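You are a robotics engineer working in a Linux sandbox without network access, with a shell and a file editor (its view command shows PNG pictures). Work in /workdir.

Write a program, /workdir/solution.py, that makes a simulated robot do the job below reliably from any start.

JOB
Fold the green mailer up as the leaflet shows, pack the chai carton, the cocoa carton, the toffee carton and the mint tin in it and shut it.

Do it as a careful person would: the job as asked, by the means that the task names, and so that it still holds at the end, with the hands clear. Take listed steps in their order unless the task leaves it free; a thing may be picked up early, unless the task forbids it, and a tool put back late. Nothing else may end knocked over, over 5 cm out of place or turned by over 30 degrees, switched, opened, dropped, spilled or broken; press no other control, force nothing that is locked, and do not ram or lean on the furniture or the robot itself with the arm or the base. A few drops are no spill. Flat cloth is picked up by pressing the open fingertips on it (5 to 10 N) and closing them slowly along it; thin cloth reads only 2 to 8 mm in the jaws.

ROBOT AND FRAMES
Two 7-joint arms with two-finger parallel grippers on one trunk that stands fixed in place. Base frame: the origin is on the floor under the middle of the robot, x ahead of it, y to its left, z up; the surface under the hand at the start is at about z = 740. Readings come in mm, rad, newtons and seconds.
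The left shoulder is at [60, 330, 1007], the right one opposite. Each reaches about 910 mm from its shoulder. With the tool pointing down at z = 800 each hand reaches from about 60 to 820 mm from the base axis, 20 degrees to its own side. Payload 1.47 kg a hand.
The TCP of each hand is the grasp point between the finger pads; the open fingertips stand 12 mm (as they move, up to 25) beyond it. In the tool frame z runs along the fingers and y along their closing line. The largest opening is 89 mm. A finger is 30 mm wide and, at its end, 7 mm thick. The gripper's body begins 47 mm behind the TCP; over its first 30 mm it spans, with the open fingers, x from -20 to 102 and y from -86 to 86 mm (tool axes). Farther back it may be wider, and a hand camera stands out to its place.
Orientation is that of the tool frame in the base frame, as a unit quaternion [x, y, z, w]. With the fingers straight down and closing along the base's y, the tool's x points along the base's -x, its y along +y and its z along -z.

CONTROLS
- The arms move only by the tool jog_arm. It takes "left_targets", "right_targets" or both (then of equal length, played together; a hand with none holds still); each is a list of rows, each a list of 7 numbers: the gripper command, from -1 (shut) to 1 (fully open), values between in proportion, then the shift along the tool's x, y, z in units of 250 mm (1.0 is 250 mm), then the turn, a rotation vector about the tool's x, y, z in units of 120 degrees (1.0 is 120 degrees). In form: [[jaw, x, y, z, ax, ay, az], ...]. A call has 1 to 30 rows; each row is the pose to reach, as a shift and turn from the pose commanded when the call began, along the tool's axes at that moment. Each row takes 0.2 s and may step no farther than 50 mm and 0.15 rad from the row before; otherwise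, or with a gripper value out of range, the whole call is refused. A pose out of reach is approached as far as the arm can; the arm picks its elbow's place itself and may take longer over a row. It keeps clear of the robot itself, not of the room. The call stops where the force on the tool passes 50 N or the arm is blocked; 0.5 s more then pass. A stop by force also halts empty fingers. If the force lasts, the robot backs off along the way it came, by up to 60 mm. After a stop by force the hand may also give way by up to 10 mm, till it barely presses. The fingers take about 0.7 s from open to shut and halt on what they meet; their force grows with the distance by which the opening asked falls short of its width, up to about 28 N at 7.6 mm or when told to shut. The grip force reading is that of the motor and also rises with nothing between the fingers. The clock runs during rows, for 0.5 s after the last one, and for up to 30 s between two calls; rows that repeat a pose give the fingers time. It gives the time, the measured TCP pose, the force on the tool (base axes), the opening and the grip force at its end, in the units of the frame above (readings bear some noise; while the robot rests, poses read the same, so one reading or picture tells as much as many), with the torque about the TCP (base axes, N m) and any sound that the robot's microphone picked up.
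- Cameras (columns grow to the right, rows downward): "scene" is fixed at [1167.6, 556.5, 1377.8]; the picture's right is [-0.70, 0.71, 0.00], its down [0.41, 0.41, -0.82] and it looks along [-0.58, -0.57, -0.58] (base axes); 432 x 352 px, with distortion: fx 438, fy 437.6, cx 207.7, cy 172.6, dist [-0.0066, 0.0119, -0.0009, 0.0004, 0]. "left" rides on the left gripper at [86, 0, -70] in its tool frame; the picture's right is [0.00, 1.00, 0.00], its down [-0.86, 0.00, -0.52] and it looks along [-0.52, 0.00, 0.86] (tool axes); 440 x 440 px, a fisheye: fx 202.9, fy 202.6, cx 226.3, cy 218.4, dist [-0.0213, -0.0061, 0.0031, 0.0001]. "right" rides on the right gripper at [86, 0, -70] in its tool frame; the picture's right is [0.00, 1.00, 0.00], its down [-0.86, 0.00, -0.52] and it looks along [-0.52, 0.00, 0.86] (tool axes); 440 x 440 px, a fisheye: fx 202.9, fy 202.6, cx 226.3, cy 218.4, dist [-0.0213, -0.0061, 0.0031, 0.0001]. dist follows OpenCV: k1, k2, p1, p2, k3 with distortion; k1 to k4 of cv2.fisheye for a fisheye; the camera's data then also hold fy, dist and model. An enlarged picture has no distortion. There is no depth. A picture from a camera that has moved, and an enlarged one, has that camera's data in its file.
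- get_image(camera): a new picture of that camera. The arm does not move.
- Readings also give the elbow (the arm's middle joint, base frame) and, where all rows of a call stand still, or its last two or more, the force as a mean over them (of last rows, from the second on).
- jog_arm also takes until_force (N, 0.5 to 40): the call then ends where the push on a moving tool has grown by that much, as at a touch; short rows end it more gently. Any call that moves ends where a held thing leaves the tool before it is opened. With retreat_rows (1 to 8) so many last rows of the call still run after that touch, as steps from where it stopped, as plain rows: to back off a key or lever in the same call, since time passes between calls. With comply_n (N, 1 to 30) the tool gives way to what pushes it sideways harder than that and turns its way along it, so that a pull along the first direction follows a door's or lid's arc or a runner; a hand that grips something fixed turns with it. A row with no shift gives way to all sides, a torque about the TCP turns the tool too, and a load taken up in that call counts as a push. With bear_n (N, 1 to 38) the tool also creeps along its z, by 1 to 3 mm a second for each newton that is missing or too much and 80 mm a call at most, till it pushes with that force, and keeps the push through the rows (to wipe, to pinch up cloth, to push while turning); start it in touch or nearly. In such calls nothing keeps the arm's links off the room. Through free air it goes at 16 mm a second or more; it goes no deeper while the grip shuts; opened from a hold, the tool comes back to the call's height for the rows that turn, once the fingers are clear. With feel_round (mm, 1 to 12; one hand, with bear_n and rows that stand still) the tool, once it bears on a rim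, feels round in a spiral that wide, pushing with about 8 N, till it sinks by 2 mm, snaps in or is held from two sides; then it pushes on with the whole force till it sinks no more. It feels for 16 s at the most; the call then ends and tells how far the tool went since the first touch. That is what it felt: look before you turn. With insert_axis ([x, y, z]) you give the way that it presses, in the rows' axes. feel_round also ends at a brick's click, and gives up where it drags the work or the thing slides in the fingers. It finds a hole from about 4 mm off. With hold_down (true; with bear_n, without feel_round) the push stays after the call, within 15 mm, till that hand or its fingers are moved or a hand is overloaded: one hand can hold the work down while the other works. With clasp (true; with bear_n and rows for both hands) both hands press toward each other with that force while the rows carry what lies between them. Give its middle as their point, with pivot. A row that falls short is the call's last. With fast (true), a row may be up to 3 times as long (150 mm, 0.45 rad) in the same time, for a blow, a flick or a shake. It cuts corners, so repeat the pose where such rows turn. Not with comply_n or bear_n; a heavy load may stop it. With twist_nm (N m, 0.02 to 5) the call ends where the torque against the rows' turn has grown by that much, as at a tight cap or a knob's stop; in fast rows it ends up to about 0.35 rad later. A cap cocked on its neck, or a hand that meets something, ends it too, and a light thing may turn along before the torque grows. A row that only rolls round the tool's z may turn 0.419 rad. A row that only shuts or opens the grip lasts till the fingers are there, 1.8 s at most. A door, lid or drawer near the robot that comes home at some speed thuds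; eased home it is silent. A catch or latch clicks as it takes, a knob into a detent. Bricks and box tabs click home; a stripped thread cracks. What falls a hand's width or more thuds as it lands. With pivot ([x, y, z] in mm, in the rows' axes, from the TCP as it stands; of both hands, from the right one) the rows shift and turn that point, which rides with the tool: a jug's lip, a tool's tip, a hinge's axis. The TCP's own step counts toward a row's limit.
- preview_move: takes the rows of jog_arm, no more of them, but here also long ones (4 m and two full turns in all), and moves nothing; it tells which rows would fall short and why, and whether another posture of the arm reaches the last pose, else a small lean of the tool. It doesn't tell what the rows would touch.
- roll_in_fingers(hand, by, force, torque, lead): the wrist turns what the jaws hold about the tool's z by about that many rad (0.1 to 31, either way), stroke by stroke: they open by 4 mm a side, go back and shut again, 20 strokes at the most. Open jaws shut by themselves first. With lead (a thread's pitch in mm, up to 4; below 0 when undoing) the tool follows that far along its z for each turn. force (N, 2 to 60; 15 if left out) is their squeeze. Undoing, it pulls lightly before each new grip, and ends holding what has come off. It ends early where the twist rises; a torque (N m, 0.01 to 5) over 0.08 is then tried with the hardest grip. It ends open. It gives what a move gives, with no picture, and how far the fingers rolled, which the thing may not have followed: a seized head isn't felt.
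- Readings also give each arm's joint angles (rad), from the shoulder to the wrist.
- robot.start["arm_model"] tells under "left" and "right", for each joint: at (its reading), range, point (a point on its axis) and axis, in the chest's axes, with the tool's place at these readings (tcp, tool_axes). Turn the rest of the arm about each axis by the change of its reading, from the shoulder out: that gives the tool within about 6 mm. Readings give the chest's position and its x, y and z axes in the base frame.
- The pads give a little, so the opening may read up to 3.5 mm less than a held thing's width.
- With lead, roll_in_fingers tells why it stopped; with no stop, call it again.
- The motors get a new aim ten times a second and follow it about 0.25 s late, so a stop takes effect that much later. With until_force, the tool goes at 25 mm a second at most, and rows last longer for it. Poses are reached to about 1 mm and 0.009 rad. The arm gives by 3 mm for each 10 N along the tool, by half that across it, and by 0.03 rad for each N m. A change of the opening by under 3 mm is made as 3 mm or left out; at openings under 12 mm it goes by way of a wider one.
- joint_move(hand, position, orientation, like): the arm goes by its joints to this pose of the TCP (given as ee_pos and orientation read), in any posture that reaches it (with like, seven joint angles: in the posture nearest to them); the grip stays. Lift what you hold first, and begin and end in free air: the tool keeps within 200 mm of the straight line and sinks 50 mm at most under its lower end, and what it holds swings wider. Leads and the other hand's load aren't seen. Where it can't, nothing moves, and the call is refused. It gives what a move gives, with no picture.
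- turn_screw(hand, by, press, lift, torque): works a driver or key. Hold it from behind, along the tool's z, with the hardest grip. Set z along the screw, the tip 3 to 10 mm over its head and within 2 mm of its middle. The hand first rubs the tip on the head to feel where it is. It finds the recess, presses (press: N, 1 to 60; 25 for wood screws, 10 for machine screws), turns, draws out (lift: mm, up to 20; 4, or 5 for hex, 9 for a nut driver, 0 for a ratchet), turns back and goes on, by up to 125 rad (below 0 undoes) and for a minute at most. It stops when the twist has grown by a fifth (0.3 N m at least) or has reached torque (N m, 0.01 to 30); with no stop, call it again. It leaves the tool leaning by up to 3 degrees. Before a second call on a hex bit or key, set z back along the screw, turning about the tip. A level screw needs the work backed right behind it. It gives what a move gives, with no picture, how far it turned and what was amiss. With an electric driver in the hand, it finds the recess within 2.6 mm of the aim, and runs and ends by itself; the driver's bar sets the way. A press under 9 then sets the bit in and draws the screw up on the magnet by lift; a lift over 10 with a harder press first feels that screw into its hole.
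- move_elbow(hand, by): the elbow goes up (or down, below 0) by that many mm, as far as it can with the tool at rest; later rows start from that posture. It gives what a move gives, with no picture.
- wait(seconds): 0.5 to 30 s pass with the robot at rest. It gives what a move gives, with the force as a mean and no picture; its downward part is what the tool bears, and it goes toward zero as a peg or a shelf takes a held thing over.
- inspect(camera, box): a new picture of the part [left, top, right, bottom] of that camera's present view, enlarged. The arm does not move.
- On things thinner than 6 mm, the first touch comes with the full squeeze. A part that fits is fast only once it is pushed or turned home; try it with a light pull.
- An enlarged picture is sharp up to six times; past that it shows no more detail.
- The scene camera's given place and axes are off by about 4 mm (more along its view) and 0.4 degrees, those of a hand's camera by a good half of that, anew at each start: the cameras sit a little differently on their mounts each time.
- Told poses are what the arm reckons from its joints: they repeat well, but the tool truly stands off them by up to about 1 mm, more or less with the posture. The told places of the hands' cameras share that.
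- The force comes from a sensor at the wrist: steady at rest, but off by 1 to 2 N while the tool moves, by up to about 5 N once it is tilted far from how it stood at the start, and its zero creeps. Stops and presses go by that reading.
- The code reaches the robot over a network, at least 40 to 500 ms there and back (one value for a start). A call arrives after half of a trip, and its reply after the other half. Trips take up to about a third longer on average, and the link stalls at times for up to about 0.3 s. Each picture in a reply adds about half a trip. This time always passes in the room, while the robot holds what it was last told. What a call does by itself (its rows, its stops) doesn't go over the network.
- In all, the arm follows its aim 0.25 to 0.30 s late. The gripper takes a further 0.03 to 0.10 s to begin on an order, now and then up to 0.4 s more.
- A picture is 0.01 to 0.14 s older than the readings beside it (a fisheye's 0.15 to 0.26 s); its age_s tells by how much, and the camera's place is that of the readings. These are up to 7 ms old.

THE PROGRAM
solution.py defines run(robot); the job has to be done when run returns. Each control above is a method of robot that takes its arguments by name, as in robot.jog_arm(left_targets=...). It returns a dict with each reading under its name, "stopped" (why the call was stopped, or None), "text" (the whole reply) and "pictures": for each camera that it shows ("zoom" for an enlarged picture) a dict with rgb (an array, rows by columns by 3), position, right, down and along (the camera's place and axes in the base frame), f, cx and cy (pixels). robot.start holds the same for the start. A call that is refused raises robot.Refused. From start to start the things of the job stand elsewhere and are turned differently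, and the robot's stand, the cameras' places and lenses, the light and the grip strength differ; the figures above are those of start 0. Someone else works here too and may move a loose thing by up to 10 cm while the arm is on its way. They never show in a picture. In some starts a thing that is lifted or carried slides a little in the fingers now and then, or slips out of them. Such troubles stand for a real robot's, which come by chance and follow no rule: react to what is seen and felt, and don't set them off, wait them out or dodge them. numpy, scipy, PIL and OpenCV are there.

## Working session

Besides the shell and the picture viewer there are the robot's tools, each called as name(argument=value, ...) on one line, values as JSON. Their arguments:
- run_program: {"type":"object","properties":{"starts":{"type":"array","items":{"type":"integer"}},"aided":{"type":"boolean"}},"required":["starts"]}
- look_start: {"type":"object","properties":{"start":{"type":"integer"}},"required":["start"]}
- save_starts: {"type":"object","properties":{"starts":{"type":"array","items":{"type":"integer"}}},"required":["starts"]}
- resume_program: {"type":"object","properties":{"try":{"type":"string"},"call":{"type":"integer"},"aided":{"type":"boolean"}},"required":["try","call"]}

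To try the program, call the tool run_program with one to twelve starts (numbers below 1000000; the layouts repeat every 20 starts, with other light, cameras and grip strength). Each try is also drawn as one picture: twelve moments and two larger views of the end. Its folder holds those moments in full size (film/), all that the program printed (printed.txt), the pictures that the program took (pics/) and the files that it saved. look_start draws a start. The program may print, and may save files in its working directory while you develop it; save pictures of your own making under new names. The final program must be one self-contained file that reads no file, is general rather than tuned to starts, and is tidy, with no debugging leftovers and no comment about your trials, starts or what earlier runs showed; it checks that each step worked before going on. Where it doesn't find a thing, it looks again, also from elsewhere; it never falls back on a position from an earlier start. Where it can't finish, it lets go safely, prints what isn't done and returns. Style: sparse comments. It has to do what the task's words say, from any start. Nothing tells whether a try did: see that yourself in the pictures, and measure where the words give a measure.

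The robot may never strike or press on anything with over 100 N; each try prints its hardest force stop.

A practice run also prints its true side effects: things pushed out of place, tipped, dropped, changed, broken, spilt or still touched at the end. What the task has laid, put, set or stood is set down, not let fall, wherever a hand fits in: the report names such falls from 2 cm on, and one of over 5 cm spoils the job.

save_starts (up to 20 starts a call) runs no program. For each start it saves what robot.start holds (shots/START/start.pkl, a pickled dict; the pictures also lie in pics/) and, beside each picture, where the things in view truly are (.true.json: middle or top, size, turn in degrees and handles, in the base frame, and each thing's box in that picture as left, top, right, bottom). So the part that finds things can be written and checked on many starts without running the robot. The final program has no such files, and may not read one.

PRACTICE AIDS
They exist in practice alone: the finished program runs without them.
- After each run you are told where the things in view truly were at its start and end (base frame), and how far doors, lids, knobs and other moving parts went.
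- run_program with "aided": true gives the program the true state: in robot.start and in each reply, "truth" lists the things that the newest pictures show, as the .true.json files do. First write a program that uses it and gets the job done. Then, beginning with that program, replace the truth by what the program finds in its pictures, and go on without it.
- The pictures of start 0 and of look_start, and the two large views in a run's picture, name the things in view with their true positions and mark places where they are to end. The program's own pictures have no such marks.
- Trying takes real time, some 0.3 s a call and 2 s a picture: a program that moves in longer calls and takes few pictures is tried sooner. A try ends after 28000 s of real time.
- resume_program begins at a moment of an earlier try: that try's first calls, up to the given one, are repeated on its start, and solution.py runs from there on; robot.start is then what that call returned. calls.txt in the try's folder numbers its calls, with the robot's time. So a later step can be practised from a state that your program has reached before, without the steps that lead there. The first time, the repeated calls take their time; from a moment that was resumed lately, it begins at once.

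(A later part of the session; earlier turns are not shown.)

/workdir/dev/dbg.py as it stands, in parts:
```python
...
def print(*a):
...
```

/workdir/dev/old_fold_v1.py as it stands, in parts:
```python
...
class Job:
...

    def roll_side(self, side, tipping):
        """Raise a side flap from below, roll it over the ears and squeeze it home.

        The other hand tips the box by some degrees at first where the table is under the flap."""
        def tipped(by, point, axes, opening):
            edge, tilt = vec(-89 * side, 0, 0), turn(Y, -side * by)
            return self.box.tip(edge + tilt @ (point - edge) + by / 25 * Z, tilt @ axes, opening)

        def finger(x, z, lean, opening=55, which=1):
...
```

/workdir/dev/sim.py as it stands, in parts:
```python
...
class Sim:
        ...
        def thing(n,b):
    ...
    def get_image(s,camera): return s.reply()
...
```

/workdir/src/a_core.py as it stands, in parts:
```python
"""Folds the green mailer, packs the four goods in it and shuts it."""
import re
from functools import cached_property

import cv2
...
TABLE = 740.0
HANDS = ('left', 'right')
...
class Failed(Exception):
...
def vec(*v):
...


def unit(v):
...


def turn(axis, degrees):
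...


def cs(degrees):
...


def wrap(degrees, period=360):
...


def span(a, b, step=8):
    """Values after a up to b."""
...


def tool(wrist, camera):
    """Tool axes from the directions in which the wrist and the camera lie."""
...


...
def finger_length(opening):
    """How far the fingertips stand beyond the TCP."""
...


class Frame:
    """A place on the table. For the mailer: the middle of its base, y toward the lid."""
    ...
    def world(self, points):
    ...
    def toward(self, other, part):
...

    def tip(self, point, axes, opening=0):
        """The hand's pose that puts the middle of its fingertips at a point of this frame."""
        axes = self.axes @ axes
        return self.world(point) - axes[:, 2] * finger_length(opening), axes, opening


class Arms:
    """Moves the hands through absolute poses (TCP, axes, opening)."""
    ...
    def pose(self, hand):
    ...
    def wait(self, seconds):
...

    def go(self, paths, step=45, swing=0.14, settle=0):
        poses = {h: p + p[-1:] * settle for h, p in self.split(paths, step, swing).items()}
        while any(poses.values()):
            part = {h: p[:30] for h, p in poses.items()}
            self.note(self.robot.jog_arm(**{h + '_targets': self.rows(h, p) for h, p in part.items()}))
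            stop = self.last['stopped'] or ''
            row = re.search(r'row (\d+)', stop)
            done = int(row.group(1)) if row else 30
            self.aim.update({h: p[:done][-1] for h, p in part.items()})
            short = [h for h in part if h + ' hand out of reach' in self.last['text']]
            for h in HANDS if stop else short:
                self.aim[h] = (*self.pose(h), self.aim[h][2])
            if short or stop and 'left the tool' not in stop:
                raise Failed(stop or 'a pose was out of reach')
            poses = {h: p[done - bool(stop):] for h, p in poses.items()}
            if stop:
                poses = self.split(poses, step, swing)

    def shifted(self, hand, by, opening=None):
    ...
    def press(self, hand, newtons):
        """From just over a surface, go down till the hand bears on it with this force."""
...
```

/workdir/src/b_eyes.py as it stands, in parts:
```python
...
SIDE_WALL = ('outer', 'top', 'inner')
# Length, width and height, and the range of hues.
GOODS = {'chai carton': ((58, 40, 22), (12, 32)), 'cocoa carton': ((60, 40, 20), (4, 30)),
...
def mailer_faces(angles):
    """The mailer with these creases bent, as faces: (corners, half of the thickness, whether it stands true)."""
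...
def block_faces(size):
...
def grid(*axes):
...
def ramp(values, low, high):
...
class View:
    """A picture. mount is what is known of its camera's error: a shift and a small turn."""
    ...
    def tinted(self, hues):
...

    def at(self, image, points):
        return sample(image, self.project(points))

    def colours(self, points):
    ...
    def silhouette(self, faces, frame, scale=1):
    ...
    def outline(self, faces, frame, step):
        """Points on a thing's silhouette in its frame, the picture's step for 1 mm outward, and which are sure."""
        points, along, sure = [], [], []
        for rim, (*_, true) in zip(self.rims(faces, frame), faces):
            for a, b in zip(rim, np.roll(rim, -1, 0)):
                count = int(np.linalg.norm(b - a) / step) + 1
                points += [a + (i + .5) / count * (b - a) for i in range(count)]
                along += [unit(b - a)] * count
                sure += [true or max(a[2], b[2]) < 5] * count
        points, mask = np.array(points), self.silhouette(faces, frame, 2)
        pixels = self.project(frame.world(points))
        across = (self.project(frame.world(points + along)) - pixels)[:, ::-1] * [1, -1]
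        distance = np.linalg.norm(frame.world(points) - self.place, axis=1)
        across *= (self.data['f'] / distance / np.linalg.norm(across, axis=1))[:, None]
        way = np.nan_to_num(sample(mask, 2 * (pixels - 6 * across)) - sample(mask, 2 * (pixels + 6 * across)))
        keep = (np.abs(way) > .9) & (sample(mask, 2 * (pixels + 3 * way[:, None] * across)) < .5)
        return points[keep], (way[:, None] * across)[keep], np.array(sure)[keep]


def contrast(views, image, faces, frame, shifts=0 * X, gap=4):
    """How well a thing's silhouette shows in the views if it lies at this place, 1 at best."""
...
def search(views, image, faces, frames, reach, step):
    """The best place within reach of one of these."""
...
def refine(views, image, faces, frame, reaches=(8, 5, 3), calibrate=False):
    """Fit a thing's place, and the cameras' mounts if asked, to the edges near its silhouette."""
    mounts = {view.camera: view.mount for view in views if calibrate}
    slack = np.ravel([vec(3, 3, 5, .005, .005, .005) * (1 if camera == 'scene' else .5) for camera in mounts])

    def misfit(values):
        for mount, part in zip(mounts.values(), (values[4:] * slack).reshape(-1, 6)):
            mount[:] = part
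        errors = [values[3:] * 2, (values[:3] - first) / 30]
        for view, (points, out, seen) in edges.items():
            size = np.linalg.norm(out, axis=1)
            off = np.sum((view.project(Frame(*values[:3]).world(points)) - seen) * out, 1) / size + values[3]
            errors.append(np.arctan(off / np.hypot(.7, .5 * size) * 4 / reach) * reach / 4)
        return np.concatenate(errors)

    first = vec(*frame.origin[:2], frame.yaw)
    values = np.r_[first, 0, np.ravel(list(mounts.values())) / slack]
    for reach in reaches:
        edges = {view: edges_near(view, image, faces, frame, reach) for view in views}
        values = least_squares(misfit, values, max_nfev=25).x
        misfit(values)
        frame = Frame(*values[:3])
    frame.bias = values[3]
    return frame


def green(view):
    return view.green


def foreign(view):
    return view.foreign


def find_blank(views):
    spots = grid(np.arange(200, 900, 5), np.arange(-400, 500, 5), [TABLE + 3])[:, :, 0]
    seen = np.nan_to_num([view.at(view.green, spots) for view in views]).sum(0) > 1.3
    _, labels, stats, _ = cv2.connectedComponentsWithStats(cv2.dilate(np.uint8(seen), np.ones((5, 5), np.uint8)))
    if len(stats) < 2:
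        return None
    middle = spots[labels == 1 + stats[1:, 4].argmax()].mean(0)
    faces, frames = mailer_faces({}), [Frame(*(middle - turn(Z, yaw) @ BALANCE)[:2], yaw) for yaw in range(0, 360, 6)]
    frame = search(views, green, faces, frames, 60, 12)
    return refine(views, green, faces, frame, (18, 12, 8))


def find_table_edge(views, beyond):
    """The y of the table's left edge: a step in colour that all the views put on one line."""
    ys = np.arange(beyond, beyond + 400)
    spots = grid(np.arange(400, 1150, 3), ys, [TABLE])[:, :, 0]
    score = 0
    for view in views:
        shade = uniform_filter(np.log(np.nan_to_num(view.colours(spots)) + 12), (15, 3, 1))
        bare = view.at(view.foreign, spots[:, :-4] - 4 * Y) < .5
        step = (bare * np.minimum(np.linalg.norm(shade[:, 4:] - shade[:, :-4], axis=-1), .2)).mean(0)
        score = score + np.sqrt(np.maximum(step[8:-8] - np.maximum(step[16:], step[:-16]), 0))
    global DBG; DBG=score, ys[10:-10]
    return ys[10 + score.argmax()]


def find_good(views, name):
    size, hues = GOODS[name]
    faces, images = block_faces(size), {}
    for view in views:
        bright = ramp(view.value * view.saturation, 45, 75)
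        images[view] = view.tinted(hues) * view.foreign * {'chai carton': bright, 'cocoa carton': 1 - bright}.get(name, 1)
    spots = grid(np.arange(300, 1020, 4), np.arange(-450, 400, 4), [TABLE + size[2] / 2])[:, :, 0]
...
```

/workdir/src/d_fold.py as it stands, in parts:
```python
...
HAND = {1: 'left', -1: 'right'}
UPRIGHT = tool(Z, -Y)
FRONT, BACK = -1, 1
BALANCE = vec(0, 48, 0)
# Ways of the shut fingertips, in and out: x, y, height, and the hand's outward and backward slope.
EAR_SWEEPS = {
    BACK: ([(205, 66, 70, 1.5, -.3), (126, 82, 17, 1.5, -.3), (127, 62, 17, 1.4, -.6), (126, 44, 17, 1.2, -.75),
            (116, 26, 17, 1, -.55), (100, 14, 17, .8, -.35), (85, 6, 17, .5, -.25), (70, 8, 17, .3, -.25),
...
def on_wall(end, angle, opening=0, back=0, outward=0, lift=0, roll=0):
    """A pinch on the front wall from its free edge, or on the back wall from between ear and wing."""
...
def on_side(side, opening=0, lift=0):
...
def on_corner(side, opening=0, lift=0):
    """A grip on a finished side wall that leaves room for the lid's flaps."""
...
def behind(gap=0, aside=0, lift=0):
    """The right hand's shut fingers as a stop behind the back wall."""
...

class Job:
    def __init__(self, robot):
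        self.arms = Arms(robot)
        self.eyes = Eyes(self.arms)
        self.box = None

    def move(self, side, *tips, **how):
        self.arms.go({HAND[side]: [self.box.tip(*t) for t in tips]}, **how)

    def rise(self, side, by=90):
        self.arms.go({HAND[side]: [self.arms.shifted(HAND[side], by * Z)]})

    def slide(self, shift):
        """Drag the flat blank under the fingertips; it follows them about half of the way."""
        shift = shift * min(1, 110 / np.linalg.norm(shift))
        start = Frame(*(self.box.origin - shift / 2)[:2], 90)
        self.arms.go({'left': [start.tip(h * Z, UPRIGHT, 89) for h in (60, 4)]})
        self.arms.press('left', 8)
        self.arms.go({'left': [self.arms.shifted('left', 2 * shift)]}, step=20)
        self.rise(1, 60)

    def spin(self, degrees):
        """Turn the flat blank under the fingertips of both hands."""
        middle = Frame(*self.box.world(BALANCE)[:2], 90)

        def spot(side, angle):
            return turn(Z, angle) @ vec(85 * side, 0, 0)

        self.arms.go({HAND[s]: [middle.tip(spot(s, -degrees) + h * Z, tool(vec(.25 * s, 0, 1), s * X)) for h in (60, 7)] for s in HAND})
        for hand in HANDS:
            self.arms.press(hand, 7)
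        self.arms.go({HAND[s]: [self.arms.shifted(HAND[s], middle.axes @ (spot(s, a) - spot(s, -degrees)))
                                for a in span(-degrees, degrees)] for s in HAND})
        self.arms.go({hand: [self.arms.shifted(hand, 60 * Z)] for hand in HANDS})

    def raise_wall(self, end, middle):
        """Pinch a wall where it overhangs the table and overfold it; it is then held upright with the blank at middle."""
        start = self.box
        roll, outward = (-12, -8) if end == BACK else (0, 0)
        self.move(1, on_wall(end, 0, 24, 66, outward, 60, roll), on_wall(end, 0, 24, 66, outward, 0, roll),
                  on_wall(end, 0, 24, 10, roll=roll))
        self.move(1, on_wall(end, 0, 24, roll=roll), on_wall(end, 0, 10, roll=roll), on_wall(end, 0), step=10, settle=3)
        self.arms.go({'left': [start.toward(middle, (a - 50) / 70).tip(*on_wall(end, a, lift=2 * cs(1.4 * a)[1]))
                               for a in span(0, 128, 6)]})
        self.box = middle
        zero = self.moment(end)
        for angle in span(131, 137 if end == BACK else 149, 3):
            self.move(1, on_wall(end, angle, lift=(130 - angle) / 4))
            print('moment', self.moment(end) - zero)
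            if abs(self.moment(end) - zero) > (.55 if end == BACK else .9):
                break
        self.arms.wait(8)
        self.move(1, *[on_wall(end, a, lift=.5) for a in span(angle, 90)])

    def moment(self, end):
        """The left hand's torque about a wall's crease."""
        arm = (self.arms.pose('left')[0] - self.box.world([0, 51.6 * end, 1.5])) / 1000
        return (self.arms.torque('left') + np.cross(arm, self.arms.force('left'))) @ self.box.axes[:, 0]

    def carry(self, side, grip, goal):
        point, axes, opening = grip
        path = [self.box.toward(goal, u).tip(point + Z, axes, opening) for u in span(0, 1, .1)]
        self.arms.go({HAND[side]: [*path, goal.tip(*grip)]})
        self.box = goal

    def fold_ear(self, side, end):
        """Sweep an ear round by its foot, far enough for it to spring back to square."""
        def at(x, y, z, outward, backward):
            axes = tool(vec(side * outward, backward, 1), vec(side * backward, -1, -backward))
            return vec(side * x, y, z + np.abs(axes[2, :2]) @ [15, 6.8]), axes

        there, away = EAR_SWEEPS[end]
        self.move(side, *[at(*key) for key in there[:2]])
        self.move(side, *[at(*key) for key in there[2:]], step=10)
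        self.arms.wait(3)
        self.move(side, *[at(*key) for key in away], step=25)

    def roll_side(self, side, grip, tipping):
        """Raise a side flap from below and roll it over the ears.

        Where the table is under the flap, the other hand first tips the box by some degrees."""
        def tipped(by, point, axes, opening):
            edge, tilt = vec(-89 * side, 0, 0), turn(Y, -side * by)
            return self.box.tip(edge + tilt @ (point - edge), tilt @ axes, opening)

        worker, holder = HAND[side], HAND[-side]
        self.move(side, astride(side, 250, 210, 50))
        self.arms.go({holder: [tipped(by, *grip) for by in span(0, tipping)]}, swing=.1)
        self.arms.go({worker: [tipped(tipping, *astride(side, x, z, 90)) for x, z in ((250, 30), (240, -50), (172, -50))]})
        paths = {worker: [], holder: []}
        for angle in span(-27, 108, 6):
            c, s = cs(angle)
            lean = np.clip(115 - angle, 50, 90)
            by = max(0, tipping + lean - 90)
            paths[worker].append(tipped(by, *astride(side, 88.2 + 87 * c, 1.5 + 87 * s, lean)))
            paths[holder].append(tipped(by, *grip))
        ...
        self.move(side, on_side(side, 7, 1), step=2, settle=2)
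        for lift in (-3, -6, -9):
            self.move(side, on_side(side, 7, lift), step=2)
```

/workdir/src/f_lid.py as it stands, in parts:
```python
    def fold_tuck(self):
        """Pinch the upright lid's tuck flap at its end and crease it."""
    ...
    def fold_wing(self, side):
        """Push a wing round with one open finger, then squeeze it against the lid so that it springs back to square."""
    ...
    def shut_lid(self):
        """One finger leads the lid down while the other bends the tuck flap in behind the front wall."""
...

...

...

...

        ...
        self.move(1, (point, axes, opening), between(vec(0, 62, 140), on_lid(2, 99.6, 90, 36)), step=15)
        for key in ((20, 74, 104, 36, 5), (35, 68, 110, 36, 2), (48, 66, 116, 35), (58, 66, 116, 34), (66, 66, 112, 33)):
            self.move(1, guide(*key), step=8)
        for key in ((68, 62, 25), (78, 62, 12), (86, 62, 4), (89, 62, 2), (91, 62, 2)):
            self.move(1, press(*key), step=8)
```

View /workdir/pics/m.png

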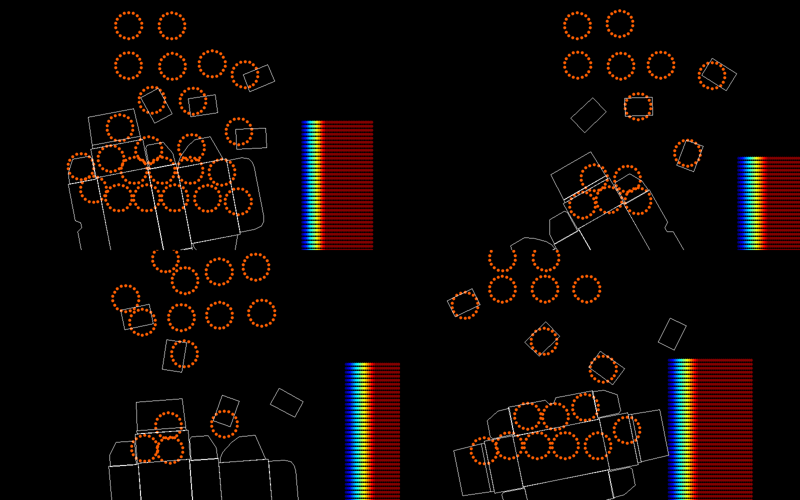

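```bash
cd /workdir && cp src/d_fold.py dev/old_d_fold.py && cp src/f_lid.py dev/old_f_lid.py && python3 - <<'E'
s=open('src/b_eyes.py').read()
a=s.index('def green(')
s=s[:a]+'''def green(view):
    return view.green


def foreign(view):
    return view.foreign


def find_blank(views):
    spots = grid(np.arange(200, 900, 5), np.arange(-400, 500, 5), [TABLE + 3])[:, :, 0]
    seen = np.nan_to_num([view.at(view.green, spots) for view in views]).sum(0) > 1.3
    _, labels, stats, _ = cv2.connectedComponentsWithStats(cv2.dilate(np.uint8(seen), np.ones((5, 5), np.uint8)))
    if len(stats) < 2:
        return None
    middle = spots[labels == 1 + stats[1:, 4].argmax()].mean(0)
    faces, frames = mailer_faces({}), [Frame(*(middle - turn(Z, yaw) @ BALANCE)[:2], yaw) for yaw in range(0, 360, 6)]
    frame = refine(views, green, faces, search(views, green, faces, frames, 60, 12), (18, 12, 8, 4))
    return frame if contrast(views, green, faces, frame, gap=8)[0] > .25 else None


def find_mailer(views, faces, expected):
    def fit(reach, turns, step):
        frames = [Frame(*expected.origin[:2], expected.yaw + by) for by in turns]
        frame = refine(views, green, faces, search(views, green, faces, frames, reach, step), (1.5 * step, 4, 3))
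        return contrast(views, green, faces, frame)[0], frame

    near, far = fit(16, (0, -3, 3, -7, 7), 4), fit(120, range(-42, 43, 6), 8)
    score, frame = far if far[0] > near[0] + .05 else near
    frame.score = score
    return frame if score > .15 else None


def find_bend(views, frame, bends, panel):
    """The angle of one crease that covers the most green and the least bare table."""
    def fit(angle):
        faces = mailer_faces({**bends, panel: angle})
        return sum(np.sum(view.silhouette(faces, frame) * (view.green + view.foreign - 1)) / view.scale(frame.origin) ** 2
                   for view in views) - abs(angle - bends.get(panel, 0))

    return max(range(-10, 131, 5), key=fit)


def find_table_edge(views, beyond):
    """The y of the table's left edge: a step in colour that all the views put on one line."""
    ys = np.arange(beyond, beyond + 400)
    spots = grid(np.arange(400, 1150, 3), ys, [TABLE])[:, :, 0]
    score = 0
    for view in views:
        shade = uniform_filter(np.log(np.nan_to_num(view.colours(spots)) + 12), (15, 3, 1))
        bare = view.at(view.foreign, spots[:, :-4] - 4 * Y) < .5
        step = (bare * np.minimum(np.linalg.norm(shade[:, 4:] - shade[:, :-4], axis=-1), .2)).mean(0)
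        score = score + np.sqrt(np.maximum(step[8:-8] - np.maximum(step[16:], step[:-16]), 0))
    return ys[10 + score.argmax()] if score.max() > .5 else None


def find_leaflet(views, edge):
    """Points on the leaflet, which leans at the right: the plane on which the views agree about its green drawings."""
    def sheet(foot, lean):
        x, up = np.moveaxis(grid(np.arange(250, 950, 8), np.arange(0, 330, 8)), -1, 0)
        return np.stack([x, foot - up * cs(lean)[1], TABLE + up * cs(lean)[0]], -1)

    def agreement(points):
        seen = np.nan_to_num([view.at(view.green, points[:, 3:]) for view in views])
        return np.sum(seen.sum(0) ** 2 - (seen ** 2).sum(0))

    points = max((sheet(foot, lean) for foot in np.arange(edge - 620, edge - 380, 6) for lean in range(20, 45, 5)), key=agreement)
    shown = np.nan_to_num([np.sign(view.at(view.foreign, points[:, 2:12]) - .2) - .4 for view in views]).sum((0, 2))
    middle = np.convolve(shown, np.ones(53), 'same').argmax()
    return points[max(0, middle - 27):middle + 28:2, ::2].reshape(-1, 3)


def find_good(views, name, size, near=None):
    """A good's place on the table, anywhere or near a given one."""
    faces, images = block_faces(size), {view: view.coloured(name) for view in views}
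    spots = grid(np.arange(300, 1020, 4), np.arange(-450, 400, 4), [TABLE + size[2] / 2])[:, :, 0]
    votes = uniform_filter(np.nan_to_num([view.at(images[view], spots) for view in views]).sum(0), 9)
    best, found = .08, None
    for _ in range(1 if near else 4):
        spot = near.origin if near else spots.reshape(-1, 3)[votes.argmax()]
        votes[np.linalg.norm(spots - spot, axis=-1) < 45] = 0
        frame = search(views, images.get, faces, [Frame(*spot[:2], yaw) for yaw in range(0, 180, 12)], 12, 4)
        for first in filter(None, (frame, near)):
            frame = refine(views, foreign, faces, first, (6, 4, 3))
            frame.score = score = contrast(views, images.get, faces, frame)[0] * max(0, contrast(views, foreign, faces, frame)[0])
            if score > best:
                best, found = score, frame
    return found


def find_jars(views, known, right, left):
    """Points on the jars: upright columns behind which no view shows bare table or a known thing."""
    spots = grid(np.arange(760, 1020, 4), np.arange(right + 50, left - 50, 4), TABLE + vec(15, 35, 50, 62))
    seen = []
    for view in views:
        explained = cv2.dilate(sum(view.silhouette(*thing) for thing in known), np.ones((5, 5))) * (view.camera != 'scene')
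        seen.append(uniform_filter(1 - (view.at(view.foreign * (explained == 0), spots) < .1).mean(-1), 9))
    score, spots, points = np.min(seen, 0), spots[:, :, 0] - 15 * Z, []
    while score.max() > .75:
        distance = np.linalg.norm(spots - spots.reshape(-1, 3)[score.argmax()], axis=-1)
        middle = spots[(distance < 25) & (score > score.max() - .1)].mean(0)
        points += [middle + turn(Z, a) @ vec(26, 0, z) for a in range(0, 360, 30) for z in range(10, 81, 14)]
        score[distance < 55] = 0
    return np.reshape(points, (-1, 3))
'''
s=s.replace('''    def at(self, image, points):''','''    def coloured(self, name):
        bright = ramp(self.value * self.saturation, 45, 75)
        return self.tinted(HUES[name]) * self.foreign * {'chai carton': bright, 'cocoa carton': 1 - bright}.get(name, 1)

    def scale(self, points):
        return self.data['f'] / np.linalg.norm(points - self.place, axis=-1)

    def at(self, image, points):''')
s=s.replace('''        distance = np.linalg.norm(frame.world(points) - self.place, axis=1)
        across *= (self.data['f'] / distance / np.linalg.norm(across, axis=1))[:, None]''','''        across *= (self.scale(frame.world(points)) / np.linalg.norm(across, axis=1))[:, None]''')
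a=s.index('# Length, width and height'); b=s.index('GREEN =')
s=s[:a]+'''BALANCE = vec(0, 48, 0)
SIZES = {'mint tin': (54, 36, 18), 'toffee carton': (55, 36, 20), 'chai carton': (58, 40, 22), 'cocoa carton': (60, 40, 20)}
HUES = {'mint tin': (186, 212), 'toffee carton': (250, 295), 'chai carton': (12, 32), 'cocoa carton': (4, 30)}
'''+s[b:]
s=s.replace("    frame.bias = values[3]\n","")
open('src/b_eyes.py','w').write(s)

s=open('src/a_core.py').read()
s=s.replace('''    def tip(self''','''    def gap(self, other):
        return np.hypot(np.linalg.norm(other.origin - self.origin), wrap(other.yaw - self.yaw))

    def tip(self''')
s=s.replace("def go(self, paths, step=45, swing=0.14, settle=0):","def go(self, paths, step=45, swing=0.14, settle=0, **touch):")
s=s.replace("for h, p in part.items()}))\n            stop","for h, p in part.items()}, **touch))\n            stop")
s=s.replace('''            if short or stop and''','''            if stop and touch:
                return
            if short or stop and''')
open('src/a_core.py','w').write(s)

d=open('src/d_fold.py').read(); f=open('src/f_lid.py').read()
grips=d[:d.index('class Job')].replace("BALANCE = vec(0, 48, 0)\n","")
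grips+='''def on_good(size, heading, lean, nearer=0):
    """A grip across a good, the camera toward heading and the wrist leaning away from it."""
    about, (c, s) = turn(Z, heading), cs(lean)
    height = 4 + 16 * s if lean > 10 else size[2] - 13
    return about @ vec(8 * s - nearer, 0, height), about @ tool(vec(-s, 0, c), X), np.abs(about[:2, 1]) @ size[:2] + 22


def backed(grip, by, lift=0):
    point, axes, opening = grip
    return point - by * axes[:, 2] + lift * Z, axes, opening


def surface(faces, frame, step=12):
    """Points spread over a thing's faces."""
    points = []
    for corners, *_ in faces:
        rim = np.vstack([np.linspace(a, b, int(np.linalg.norm(b - a) / step) + 1, endpoint=False)
                         for a, b in zip(corners, np.roll(corners, -1, 0))])
        points += [rim, (rim[::2] + corners.mean(0)) / 2]
    return frame.world(np.vstack(points))


def arm_line(hand, pose):
    """Shoulder, raised elbow, wrist and the root of the hand."""
    shoulder, along = vec(60, 330 if hand == 'left' else -330, 1007), pose[1][:, 2]
    root = pose[0] - 247 * along
    wrist = root + 76 * unit(np.cross(along, np.cross(shoulder - root, along)))
    way, length = unit(wrist - shoulder), np.linalg.norm(wrist - shoulder)
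    out = (length ** 2 + 298 ** 2 - 351 ** 2) / (2 * length)
    return shoulder, shoulder + out * way + np.sqrt(max(0, 298 ** 2 - out ** 2)) * unit(Z - way * way[2]), wrist, root


def stretch(hand, pose):
    shoulder, _, wrist, _ = arm_line(hand, pose)
    return np.linalg.norm(wrist - shoulder)


def room(hand, pose, points):
    """How near the hand or its forearm comes to these points."""
    tcp, axes, opening = pose
    half, tip = opening / 2, finger_length(opening)
    blocks = np.array([[(-16, 0, tip - 42), (16, half + 7, tip)], [(-9, 0, tip - 50), (9, half + 20, tip - 9)],
                       [(-9, 0, tip - 70), (9, half + 31, tip - 28)], [(-20, 0, -110), (20, half + 42, tip - 52)],
                       [(-25, 0, -150), (35, 51, -47)], [(-40, 0, -290), (40, 45, -85)], [(-55, 0, -120), (0, 17, -80)],
                       [(0, 0, -120), (108, 22, -58)]])
    local = (points - tcp) @ axes
    local[:, 1] = np.abs(local[:, 1])
    outside = np.maximum(blocks[:, :1] - local, local - blocks[:, 1:])
    nearest = np.min(np.linalg.norm(np.maximum(outside, 0), axis=-1) + np.minimum(outside.max(-1), 0))
    _, elbow, wrist, root = arm_line(hand, pose)
    for a, b in ((elbow, wrist), (wrist, root)):
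        part = np.clip((points - a) @ (b - a) / np.sum((b - a) ** 2), 0, 1)
        nearest = min(nearest, np.linalg.norm(points - a - part[:, None] * (b - a), axis=1).min() - 55)
    return nearest


def risk(hand, poses, points):
    """What speaks against a way: a stretched arm and little room."""
    longest = max(stretch(hand, pose) for pose in poses)
    if longest > 645:
        return np.inf
    return max(0, longest - 605) ** 2 / 60 + max(0, 18 - min(room(hand, pose, points) for pose in poses)) ** 2 / 12


def cheapest(options, extra):
    """The (cost, option) that is least once its extra cost is added."""
    best = np.inf, None
    for cost, option in sorted(options, key=lambda o: o[0]):
        if cost < best[0]:
            best = min(best, (cost + extra(*option), option), key=lambda o: o[0])
    return best


def best_grip(frame, grips, points):
    return cheapest([(cost - side * frame.origin[1] / 100, (side, grip)) for cost, grip in grips for side in HAND],
                    lambda side, grip: risk(HAND[side], [frame.tip(*backed(grip, by)) for by in (0, 60)], points))


def packing_grip(frame, size, points):
    """The grip with which a good fits between the walls and the hand stays off the open lid."""
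    headings = [h for h in (0, 180) if abs(wrap(frame.yaw + h)) < 125]
    return best_grip(frame, [(abs(wrap(frame.yaw + h)) / 40, on_good(size, h, -8)) for h in headings], points)


def fetching_grip(frame, size, points):
    grips = [(lean / 8 + abs(twist) / 3 + nearer / 3 + square % 180 / 45, on_good(size, square + twist, lean, nearer))
             for square in range(0, 360, 90) if abs(wrap(frame.yaw + square)) < 100
             for twist in (0, -12, 12) for lean in (0, 15, 25, 35, 45, 55) for nearer in (0, 10)]
    return best_grip(frame, [(cost, (*grip[:2], min(grip[2], 88))) for cost, grip in grips], points)
'''
open('src/c_grips.py','w').write(grips)
def part(src,a,b=None): return src[src.index('    def '+a):src.index('    def '+b) if b else None]
job='''

class Job:
    def __init__(self, robot):
        self.robot, self.arms = robot, Arms(robot)
        self.mounts = {camera: np.zeros(6) for camera in ('scene', *HANDS)}
        self.box = self.edge = self.leaflet = self.jars = None
        self.views, self.bends, self.goods, self.packed = [], {}, {}, []

    def move(self, side, *tips, **how):
        self.arms.go({HAND[side]: [self.box.tip(*t) for t in tips]}, **how)

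    def rise(self, side, by=90):
        self.arms.go({HAND[side]: [self.arms.shifted(HAND[side], by * Z)]})

    def park(self, *sides):
        """Hands go out of the way and look toward the mailer."""
        places = {1: vec(520, self.edge + 130, 1020), -1: vec(400, min(-340, self.edge - 520), 1120)}
        self.arms.go({HAND[s]: [(places[s], tool(vec(-.45, .55 * s, 1), X), 89)] for s in sides})

    def look(self):
        self.arms.wait(.5)
        self.views = [View(camera, self.robot.get_image(camera=camera)['pictures'][camera], mount)
                      for camera, mount in self.mounts.items()]
        return self.views

    def find_box(self):
        """Tells how far the mailer lies from where it was thought to be."""
        for _ in range(3):
            found = find_mailer(self.look(), mailer_faces(self.bends), self.box)
            if found:
                self.box, expected = found, self.box
                return found.gap(expected)
            for side in HAND:
                if TABLE + 90 < self.arms.pose(HAND[side])[0][2] < TABLE + 400:
                    self.rise(side, 60)
        raise Failed('the mailer is not to be seen')

    def bend(self, *panel):
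        return find_bend(self.views, self.box, self.bends, panel)

    def survey(self):
        """Find the blank, the table's edge and the leaflet, and learn from the blank how the cameras sit."""
        faces, first = mailer_faces({}), self.look()
        self.box = find_blank(first)
        for height in (190, 240, 290):
            x, y, _ = self.box.world(BALANCE) if self.box else np.mean([self.arms.pose(hand)[0] for hand in HANDS], 0)
            views = []
            for headings in ((120,), (60, 0)):
                self.arms.go({HAND[s]: [(vec(x - 40, y + 130 * s, TABLE + height), turn(Z, -s * a) @ tool(Z, X), 89)
                                        for a in headings] for s in HAND})
                views += self.look()
            self.box = find_blank(self.views)
            if self.box and Frame.gap(*[refine([scene], green, faces, self.box, (18, 8, 4)) for scene in views[::3]]) < 3:
                self.box = refine(views, green, faces, self.box, (10, 6, 4, 3), calibrate=True)
                self.edge = find_table_edge(first + views, self.box.world(BALANCE)[1])
                if self.edge:
                    self.leaflet = find_leaflet(first + views, self.edge)
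                    return
        raise Failed("the blank or the table's edge is not to be seen")

    def slide(self, shift):
        """Drag the flat blank under the fingertips; it lags behind them."""
        shift = shift * min(1, 110 / np.linalg.norm(shift))
        start = Frame(*(self.box.world(BALANCE) - .2 * shift)[:2], 90)
        self.park(-1)
        self.arms.go({'left': [start.tip(h * Z, UPRIGHT, 89) for h in (60, 4)]})
        self.arms.press('left', 8)
        self.arms.go({'left': [self.arms.shifted('left', 1.35 * shift)]}, step=20)
        self.rise(1, 140)

    def spin(self, degrees):
        """Turn the flat blank under the fingertips of both hands; it follows them half of the way."""
        middle = Frame(*self.box.world(BALANCE)[:2], 90)

        def spot(side, angle):
            return turn(Z, angle) @ vec(85 * side, 0, 0)

        self.arms.go({HAND[s]: [middle.tip(spot(s, -degrees) + h * Z, tool(vec(.25 * s, 0, 1), s * X)) for h in (90, 7)] for s in HAND})
        for hand in HANDS:
            self.arms.press(hand, 7)
        self.arms.go({HAND[s]: [self.arms.shifted(HAND[s], middle.axes @ (spot(s, a) - spot(s, -degrees)))
                                for a in span(-degrees, degrees)] for s in HAND})
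        self.arms.go({HAND[s]: [self.arms.shifted(HAND[s], by) for by in (40 * Z, 140 * Z + 60 * s * Y)] for s in HAND})
        yaw = self.box.yaw + .8 * degrees
        self.box = Frame(*(middle.origin - turn(Z, yaw) @ BALANCE)[:2], yaw)

    def lay_out(self):
        """Bring the blank's front wall out over the table's left edge."""
        for _ in range(20):
            off = wrap(163 - self.box.yaw)
            if abs(off) > 30:
                shift = vec(460, self.edge - 140, TABLE) - self.box.world(BALANCE)
                if np.linalg.norm(shift) > 45:
                    self.slide(shift)
                else:
                    self.spin(np.clip(off - 15 * np.sign(off), -45, 45))
            else:
                overhang = self.box.world([(18, -88, 0), (46, -77, 0)])[:, 1].min() - self.edge
                shift = vec(480 - off - self.box.origin[0], 14 - overhang, 0)
                if abs(shift[0]) < 22 and abs(shift[1]) < 7:
                    return
                self.slide(shift)
            self.find_box()
        raise Failed('the blank does not follow the fingers')

    def reach_wall(self, end):
        """Pinch a flat wall where it overhangs the table, unless the blank has been moved."""
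        roll, outward = (-12, -8) if end == BACK else (0, 0)
        self.move(1, on_wall(end, 0, 24, 66, outward, 60, roll), on_wall(end, 0, 24, 66, outward, 0, roll))
        if self.find_box() > 6:
            self.rise(1, 120)
            return False
        self.move(1, on_wall(end, 0, 24, 66, outward, 0, roll), on_wall(end, 0, 24, 10, roll=roll))
        self.move(1, on_wall(end, 0, 24, roll=roll), on_wall(end, 0, 10, roll=roll), on_wall(end, 0), step=10, settle=3)
        return True

    def raise_wall(self, end, middle):
        """Overfold the pinched wall; it is then held upright with the blank at middle."""
        self.arms.go({'left': [self.box.toward(middle, (a - 50) / 70).tip(*on_wall(end, a, lift=2 * cs(1.4 * a)[1]))
                               for a in span(0, 128, 6)]})
        self.box = middle
        zero = self.moment(end)
        for angle in span(131, 137 if end == BACK else 149, 3):
            self.move(1, on_wall(end, angle, lift=(130 - angle) / 4))
            if abs(self.moment(end) - zero) > (.55 if end == BACK else .9):
                break
        self.arms.wait(8)
        self.move(1, *[on_wall(end, a, lift=.5) for a in span(angle, 90)])
        self.bends['back' if end == BACK else 'front', 0] = 90

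'''+part(d,'moment','carry')+'''    def grip(self, side):
        """A hand's present pose in the mailer's frame."""
        tcp, axes, opening = self.arms.aim[HAND[side]]
        return self.box.local(tcp + axes[:, 2] * finger_length(opening)), self.box.axes.T @ axes, opening

    def carry(self, side, goal):
        grip = self.grip(side)
        path = [self.box.toward(goal, u).tip(*backed(grip, 0, 1)) for u in span(0, 1, .1)]
        self.arms.go({HAND[side]: [*path, goal.tip(*grip)]})
        self.box = goal

    def fold_front(self):
        for _ in range(4):
            self.lay_out()
            self.park(-1)
            if self.reach_wall(FRONT):
                self.raise_wall(FRONT, self.box)
                return
        raise Failed('the blank does not stay in its place')

    def fold_back(self):
        goal = Frame(490, self.edge - 82, 60)
        for _ in range(4):
            self.carry(1, goal)
            self.move(1, on_wall(FRONT, 90, 30), on_wall(FRONT, 90, 30), on_wall(FRONT, 90, 30, 120))
            placed = self.find_box() < 9
            if self.bend('front', 0) < 65:
                raise Failed('the front wall does not stay up')
            if placed:
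                self.move(1, (vec(165, 110, 150), tool(vec(1, .2, .8), -Y), 24))
                if self.reach_wall(BACK):
                    self.raise_wall(BACK, Frame(480, self.edge - 75, 90))
                    return
            self.move(1, on_wall(FRONT, 88, 30, 120), on_wall(FRONT, 88, 30), on_wall(FRONT, 88), on_wall(FRONT, 90), settle=3)
        raise Failed('the blank does not stay in its place')

'''+part(d,'fold_ear','roll_side')+part(d,'roll_side').replace("def roll_side(self, side, grip, tipping)","def roll_side(self, side, tipping)").replace("worker, holder = HAND[side], HAND[-side]","worker, holder, grip = HAND[side], HAND[-side], self.grip(-side)\n        self.arms.heard = ''").replace('''        for lift in (-3, -6, -9):
            self.move(side, on_side(side, 7, lift), step=2)
''','''        for lift in (-3, -6, -9, -12):
            self.move(side, on_side(side, 7, lift), step=2)
            if 'click' in self.arms.heard:
                self.bends.update({(name, side): 90 for name in SIDE_WALL})
                return
        raise Failed('the tab did not click into its slot')
''')+'''
    def fold_side(self, side, tipping):
        self.move(side, (vec(200 * side, 0, 170), tool(vec(side, -.2, 1), -Y), 60))
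        self.find_box()
        for end, ear in ((BACK, 'back ear'), (FRONT, 'front ear')):
            self.fold_ear(side, end)
            self.bends[ear, side] = 90
        self.find_box()
        print('ears', self.bend('back ear', side), self.bend('front ear', side))
        self.roll_side(side, tipping)

    def fold_right(self):
        self.fold_side(-1, 40)
        self.move(-1, on_side(-1, 7, -2), on_side(-1, 0, -2))
        self.move(1, on_wall(BACK, 88, 24), on_wall(BACK, 88, 24), on_wall(BACK, 88, 24, 100), on_wall(BACK, 88, 24, 130, lift=20))

    def fold_left(self):
        self.fold_side(1, 0)
        self.move(1, on_side(1, 36), on_side(1, 36), on_side(1, 36, 110))
        self.park(1)
        self.carry(-1, Frame(475, np.clip(0, self.edge - 180, self.edge - 110), 90))
        self.move(-1, on_side(-1, 36), on_side(-1, 36), on_side(-1, 36, 80), (vec(-130, -100, 170), UPRIGHT, 60))

    def find_goods(self):
        """Find the goods that are still to be packed, and the jars behind them."""
        self.goods, wanted = {}, [name for name in SIZES if name not in self.packed]
        for x, height in ((740, 190), (660, 260), (760, 260)):
            self.arms.go({HAND[s]: [(vec(x, self.edge - 240 + 130 * s, TABLE + height), tool(vec(-.6, 0, 1), X), 89)] for s in HAND})
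            views = self.look()
            self.goods = {name: frame for name in wanted if (frame := self.goods.get(name) or find_good(views, name, SIZES[name]))}
            if len(self.goods) == len(wanted):
                known = [(block_faces(SIZES[name]), frame) for name, frame in self.goods.items()]
                self.jars = find_jars(views, known, self.leaflet[:, 1].max(), self.edge)
                return
        raise Failed('not to be seen: ' + ', '.join(name for name in wanted if name not in self.goods))

    def obstacles(self, apart):
        goods = [surface(block_faces(SIZES[name]), frame) for name, frame in self.goods.items() if name != apart]
        return np.vstack([self.leaflet, self.jars, surface(mailer_faces(self.bends), self.box), *goods])

    def holds(self, side):
        return self.arms.opening(HAND[side]) > self.arms.aim[HAND[side]][2] + 5

    def pick(self, name, side, grip):
        """Grip a good after a last look at it; gives the shut grip."""
        hand, size, expected = HAND[side], SIZES[name], self.goods[name]
        self.park(-side)
        self.arms.go({hand: [expected.tip(*backed(grip, 70, 50)), expected.tip(*backed(grip, 50))]})
        frame = find_good(self.look(), name, size, expected)
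        if frame:
            frame = self.goods[name] = Frame(*frame.origin[:2], expected.yaw + wrap(frame.yaw - expected.yaw, 180))
        if not frame or frame.gap(expected) > 14:
            raise Failed(f'the {name} has been moved')
        self.arms.go({hand: [frame.tip(*backed(grip, 35)), frame.tip(*grip)]}, step=15)
        width = size[np.abs(grip[1][:2, 1]).argmax()]
        shut = (*grip[:2], width - 16)
        self.arms.go({hand: [(*frame.tip(*grip[:2], width)[:2], shut[2])]}, settle=4)
        if abs(self.arms.opening(hand) + 1.5 - width) > 4:
            raise Failed(f'the {name} is not square between the fingers')
        return shut

    def set_down(self, side, place, shut, opening):
        hand = HAND[side]
        self.arms.go({hand: [place.tip(*backed(shut, 0, 12))]}, step=15)
        if not self.holds(side):
            raise Failed('a good slipped out of the fingers')
        self.arms.go({hand: [place.tip(*backed(shut, 0, -1))]}, step=2.5, until_force=4)
        self.arms.go({hand: [self.arms.shifted(hand, 0 * Z, opening)]}, settle=3)

    def fetch(self, name):
        """Bring a good that is far off or hemmed in to where it can be gripped for packing."""
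        size, points = SIZES[name], self.obstacles(name)
        cost, way = fetching_grip(self.goods[name], size, points)
        print('fetch', name, cost)
        if cost > 100:
            raise Failed(f'no hand gets at the {name}')
        side, grip = way

        def path(goal, grip):
            return [self.goods[name].toward(goal, u).tip(*backed(grip, 0, 32)) for u in np.linspace(0, 1, 5)]

        def trouble(goal):
            later = packing_grip(goal, size, points)[0]
            if later > PACKABLE - 3:
                return np.inf
            return later + risk(HAND[side], [*path(goal, grip)[1:], goal.tip(*grip), goal.tip(*backed(grip, 30, 50))], points)

        goals = [Frame(x, y, self.goods[name].yaw + by) for x in range(580, 720, 25) for by in range(-60, 61, 30)
                 for y in np.arange(self.leaflet[:, 1].max() + 80, self.edge - 60, 30)]
        cost, goal = cheapest([(goal.gap(self.goods[name]) / 15, [goal]) for goal in goals], trouble)
        if not goal:
            raise Failed(f'there is no room to take a new grip on the {name}')
        goal, = goal
        print('  to', goal.origin, goal.yaw, cost)
        shut = self.pick(name, side, grip)
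        self.arms.go({HAND[side]: path(goal, shut)}, step=30)
        self.set_down(side, goal, shut, grip[2])
        self.arms.go({HAND[side]: [goal.tip(*backed(grip, 30, 50)), goal.tip(*backed(grip, 20, 130))]})
        self.goods[name] = find_good(self.look(), name, size, goal) or goal

    def stow(self, name, side, grip):
        """The narrow goods go side by side on the mailer's floor, the wide ones on top of them."""
        count = len(self.packed)
        floor = 3 + (SIZES[self.packed[count - 2]][2] if count > 1 else 0)
        spot = vec((26.5 if count < 2 else 30) * (-1) ** count, -1, floor)
        shut = self.pick(name, side, grip)
        self.rise(side, 78)
        grip = (*on_good(SIZES[name], 0, -8)[:2], shut[2])

        def above(y, lift, opening=shut[2]):
            return grip[0] + vec(spot[0], y, lift), grip[1], opening

        self.move(side, above(-70, 78))
        self.find_box()
        if not self.holds(side):
            raise Failed(f'the {name} slipped out of the fingers')
        self.move(side, above(spot[1], 76))
        opening = SIZES[name][1] + 7
        self.set_down(side, self.box, above(spot[1], floor), opening)
        self.move(side, above(spot[1], floor + 20, opening), step=8)
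        self.move(side, above(spot[1], 80, opening), above(-20, 105, 80))
        view = self.look()[1 + HANDS.index(HAND[side])]
        top = self.box.world(spot + grid(np.arange(-14, 15, 2), np.arange(-20, 21, 2), [SIZES[name][2]]))
        print('in box', view.at(view.coloured(name), top).mean())
        self.move(side, above(-110, 150, 80))
        self.packed.append(name)
        del self.goods[name]

    def pack(self):
        self.find_box()
        self.find_goods()
        for name in SIZES:
            for tries_left in range(6, -1, -1):
                if name in self.packed:
                    break
                try:
                    cost, way = packing_grip(self.goods[name], SIZES[name], self.obstacles(name))
                    print('pack', name, cost)
                    if cost < PACKABLE:
                        self.stow(name, *way)
                    else:
                        self.fetch(name)
                except Failed as e:
                    print('retry', e)
                    if not tries_left:
                        raise
                    self.let_go()
                    self.find_goods()

'''+f.lstrip('\n').replace("(66, 66, 112, 33)):","(66, 66, 112, 33), (70, 66, 110, 31)):").replace("for key in ((68, 62, 25), (78","for key in ((72, 62, 22), (78")+'''
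    def hold_corner(self, side):
        point, axes, opening = on_corner(side, 30, 50)
        for _ in range(3):
            self.move(side, (point + vec(40 * side, 0, 20), axes, opening))
            if self.find_box() < 10:
                break
        self.move(side, (point, axes, opening), on_corner(side, 30), on_corner(side), settle=3)
        if self.arms.opening(HAND[side]) < 4:
            raise Failed('the side wall is not between the fingers')

    def leave_corner(self, side):
        point, axes, opening = on_corner(side, 30, 50)
        self.move(side, on_corner(side, 30), on_corner(side, 30), (point, axes, opening), (point + 70 * side * X, axes, opening))

    def fold_flaps(self):
        self.park(1, -1)
        self.hold_corner(-1)
        self.move(1, (vec(190, 50, 220), tool(vec(1, 0, .8), -Y), 60))
        self.fold_tuck()
        self.bends['tuck', 0] = 72
        self.fold_wing(1)
        self.bends['wing', 1] = 92
        self.hold_corner(1)
        self.leave_corner(-1)
        self.fold_wing(-1)
        self.bends['wing', -1] = 92
        self.leave_corner(1)
        self.move(1, (vec(170, -45, 110), UPRIGHT, 50), (vec(150, 20, 240), UPRIGHT, 50))
        self.find_box()
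        print('flaps', self.bend('lid', 0), self.bend('tuck', 0), self.bend('wing', 1), self.bend('wing', -1))

    def shut(self):
        self.shut_lid()
        self.rise(1)
        self.move(-1, behind(15, 20), behind(20, 110, 90))
        self.bends['lid', 0] = self.bends['tuck', 0] = 90
        self.park(1, -1)
        self.arms.wait(5)
        self.find_box()
        if self.bend('lid', 0) < 85:
            raise Failed('the lid does not stay shut')

    def let_go(self):
        for hand in HANDS:
            tcp, axes = self.arms.pose(hand)
            if tcp[2] < TABLE + 200:
                opening = min(89, self.arms.opening(hand) + 12)
                self.arms.go({hand: [self.arms.shifted(hand, 0 * Z, opening)]}, settle=2)
                self.arms.go({hand: [self.arms.shifted(hand, by - 70 * axes[:, 2]) for by in (0 * Z, 70 * Z)]}, step=20)
'''
open('src/d_job.py','w').write(job)
import os; os.remove('src/d_fold.py'); os.remove('src/f_lid.py')
g=open('src/c_grips.py').read().replace("FRONT, BACK = -1, 1\n","FRONT, BACK = -1, 1\nPACKABLE = 14\n"); open('src/c_grips.py','w').write(g)
open('src/e_run.py','w').write('''

STEPS = (('finding the blank', Job.survey), ('raising the front wall', Job.fold_front), ('raising the back wall', Job.fold_back),
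         ('locking the right wall', Job.fold_right), ('locking the left wall', Job.fold_left), ('packing the goods', Job.pack),
         ("folding the lid's flaps", Job.fold_flaps), ('shutting the lid', Job.shut))


def run(robot):
    job = Job(robot)
    for i, (_, step) in enumerate(STEPS):
        try:
            step(job)
        except (Failed, robot.Refused) as why:
            print(f"Not done: {', '.join(name for name, _ in STEPS[i:])} ({why}).")
            with suppress(Failed, robot.Refused):
                job.let_go()
            return
    print('The mailer is folded, packed and shut.')
''')
s=open('src/a_core.py').read().replace("import re\n","import re\nfrom contextlib import suppress\n"); open('src/a_core.py','w').write(s)
E
head -5 runs/024_start20/calls.txt | cut -c1-200; grep -h -i "click" runs/020_start6/log.txt | cut -c1-300; grep -h "left the tool" runs/*/log.txt | cut -c1-300 | head -3; cat runs/023_start6/log.txt | cut -c1-200
```

```text
1 0.1 s get_image
2 2.7 s jog_arm
3 2.7 s get_image
4 2.8 s get_image
5 7.0 s jog_arm
t154 |R -84,-9,19 o10 F-3,3,10 |   ['heard: click'] 
t214 |L 85,-8,20 o10 F1,4,15 | M 0,-2,2 90 t1 riw=100 rwt=80  ['heard: click'] 
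t349 |L 0,-6,144 o49 F0,-0,-1 | M -1,-27,49 90 t3 lid=15 tf=126 stopped in row 3 (left hand): the held thing left the tool; the commanded pose is now the measured one  
  TRUE M 475,56,741 90 t0 bw=90 liw=100 llw=95 low=90 lwt=80 rlw=94 rwt=80 tf=71
t317 |R -28,82,43 o0 | M 0,0,1 90 t0 bw=90 fw=89 liw=100 llw=95 low=90 lwt=80 riw=99 rlw=94 tf=71   
t319 |R -7,68,43 o0 |    
t322 |L 0,64,207 o50 |    
t325 |L -0,37,149 o53 | tf=90   
t327 |L -0,11,134 o48 F0,0,2 | M -1,-0,1 90 t0 lid=11 rwt=80 tf=106   
t329 |L -1,-5,117 o44 F0,1,4 | M -1,-4,1 90 t0 lid=26 tf=114   
t331 |L -0,-16,101 o39 F-0,-1,4 | lid=41 tf=120   
t332 |L 0,-21,89 o39 F1,-0,3 | M -1,-3,1 90 t0 lid=52   
t333 |L 0,-25,79 o40 F1,-1,3 | M -1,-2,1 90 t0 lid=61 tf=116   
t335 |L -0,-37,74 o62 F0,0,3 T18,5,2 | M -1,-1,1 90 t0 tf=105   
t336 |L -0,-43,70 o62 F1,-1,3 | M 0,-2,1 90 t0 lid=74 tf=102   
t338 |L 0,-45,64 o62 F1,-1,1 | lid=83 tf=96   
t339 |L -0,-45,62 o62 F1,-1,2 | lid=86 tf=93   
t340 |L -0,-45,60 o62 F0,-1,2 | lid=89 tf=91   
t342 |L 0,-45,148 o62 F0,0,-1 |    
t344 |R -148,87,103 o0 F-0,-0,1 |    
t347 |L 120,100,300 o50 |    
  ZOOM M 0,-2,1 90 t0 bw=91 fw=89 liw=100 llw=95 low=90 lwt=80 lid=89 rlw=94 tf=91
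t358 |    
  TRUE M 0,-2,1 90 t0 bw=91 fw=89 liw=100 llw=95 low=90 lwt=80 lid=89 rlw=94 tf=91
  ZOOM M 0,0,1 90 t0 bw=91 fw=89 lfe=90 liw=100 llw=95 low=90 lwt=80 lid=89 rlw=94 tf=91
```

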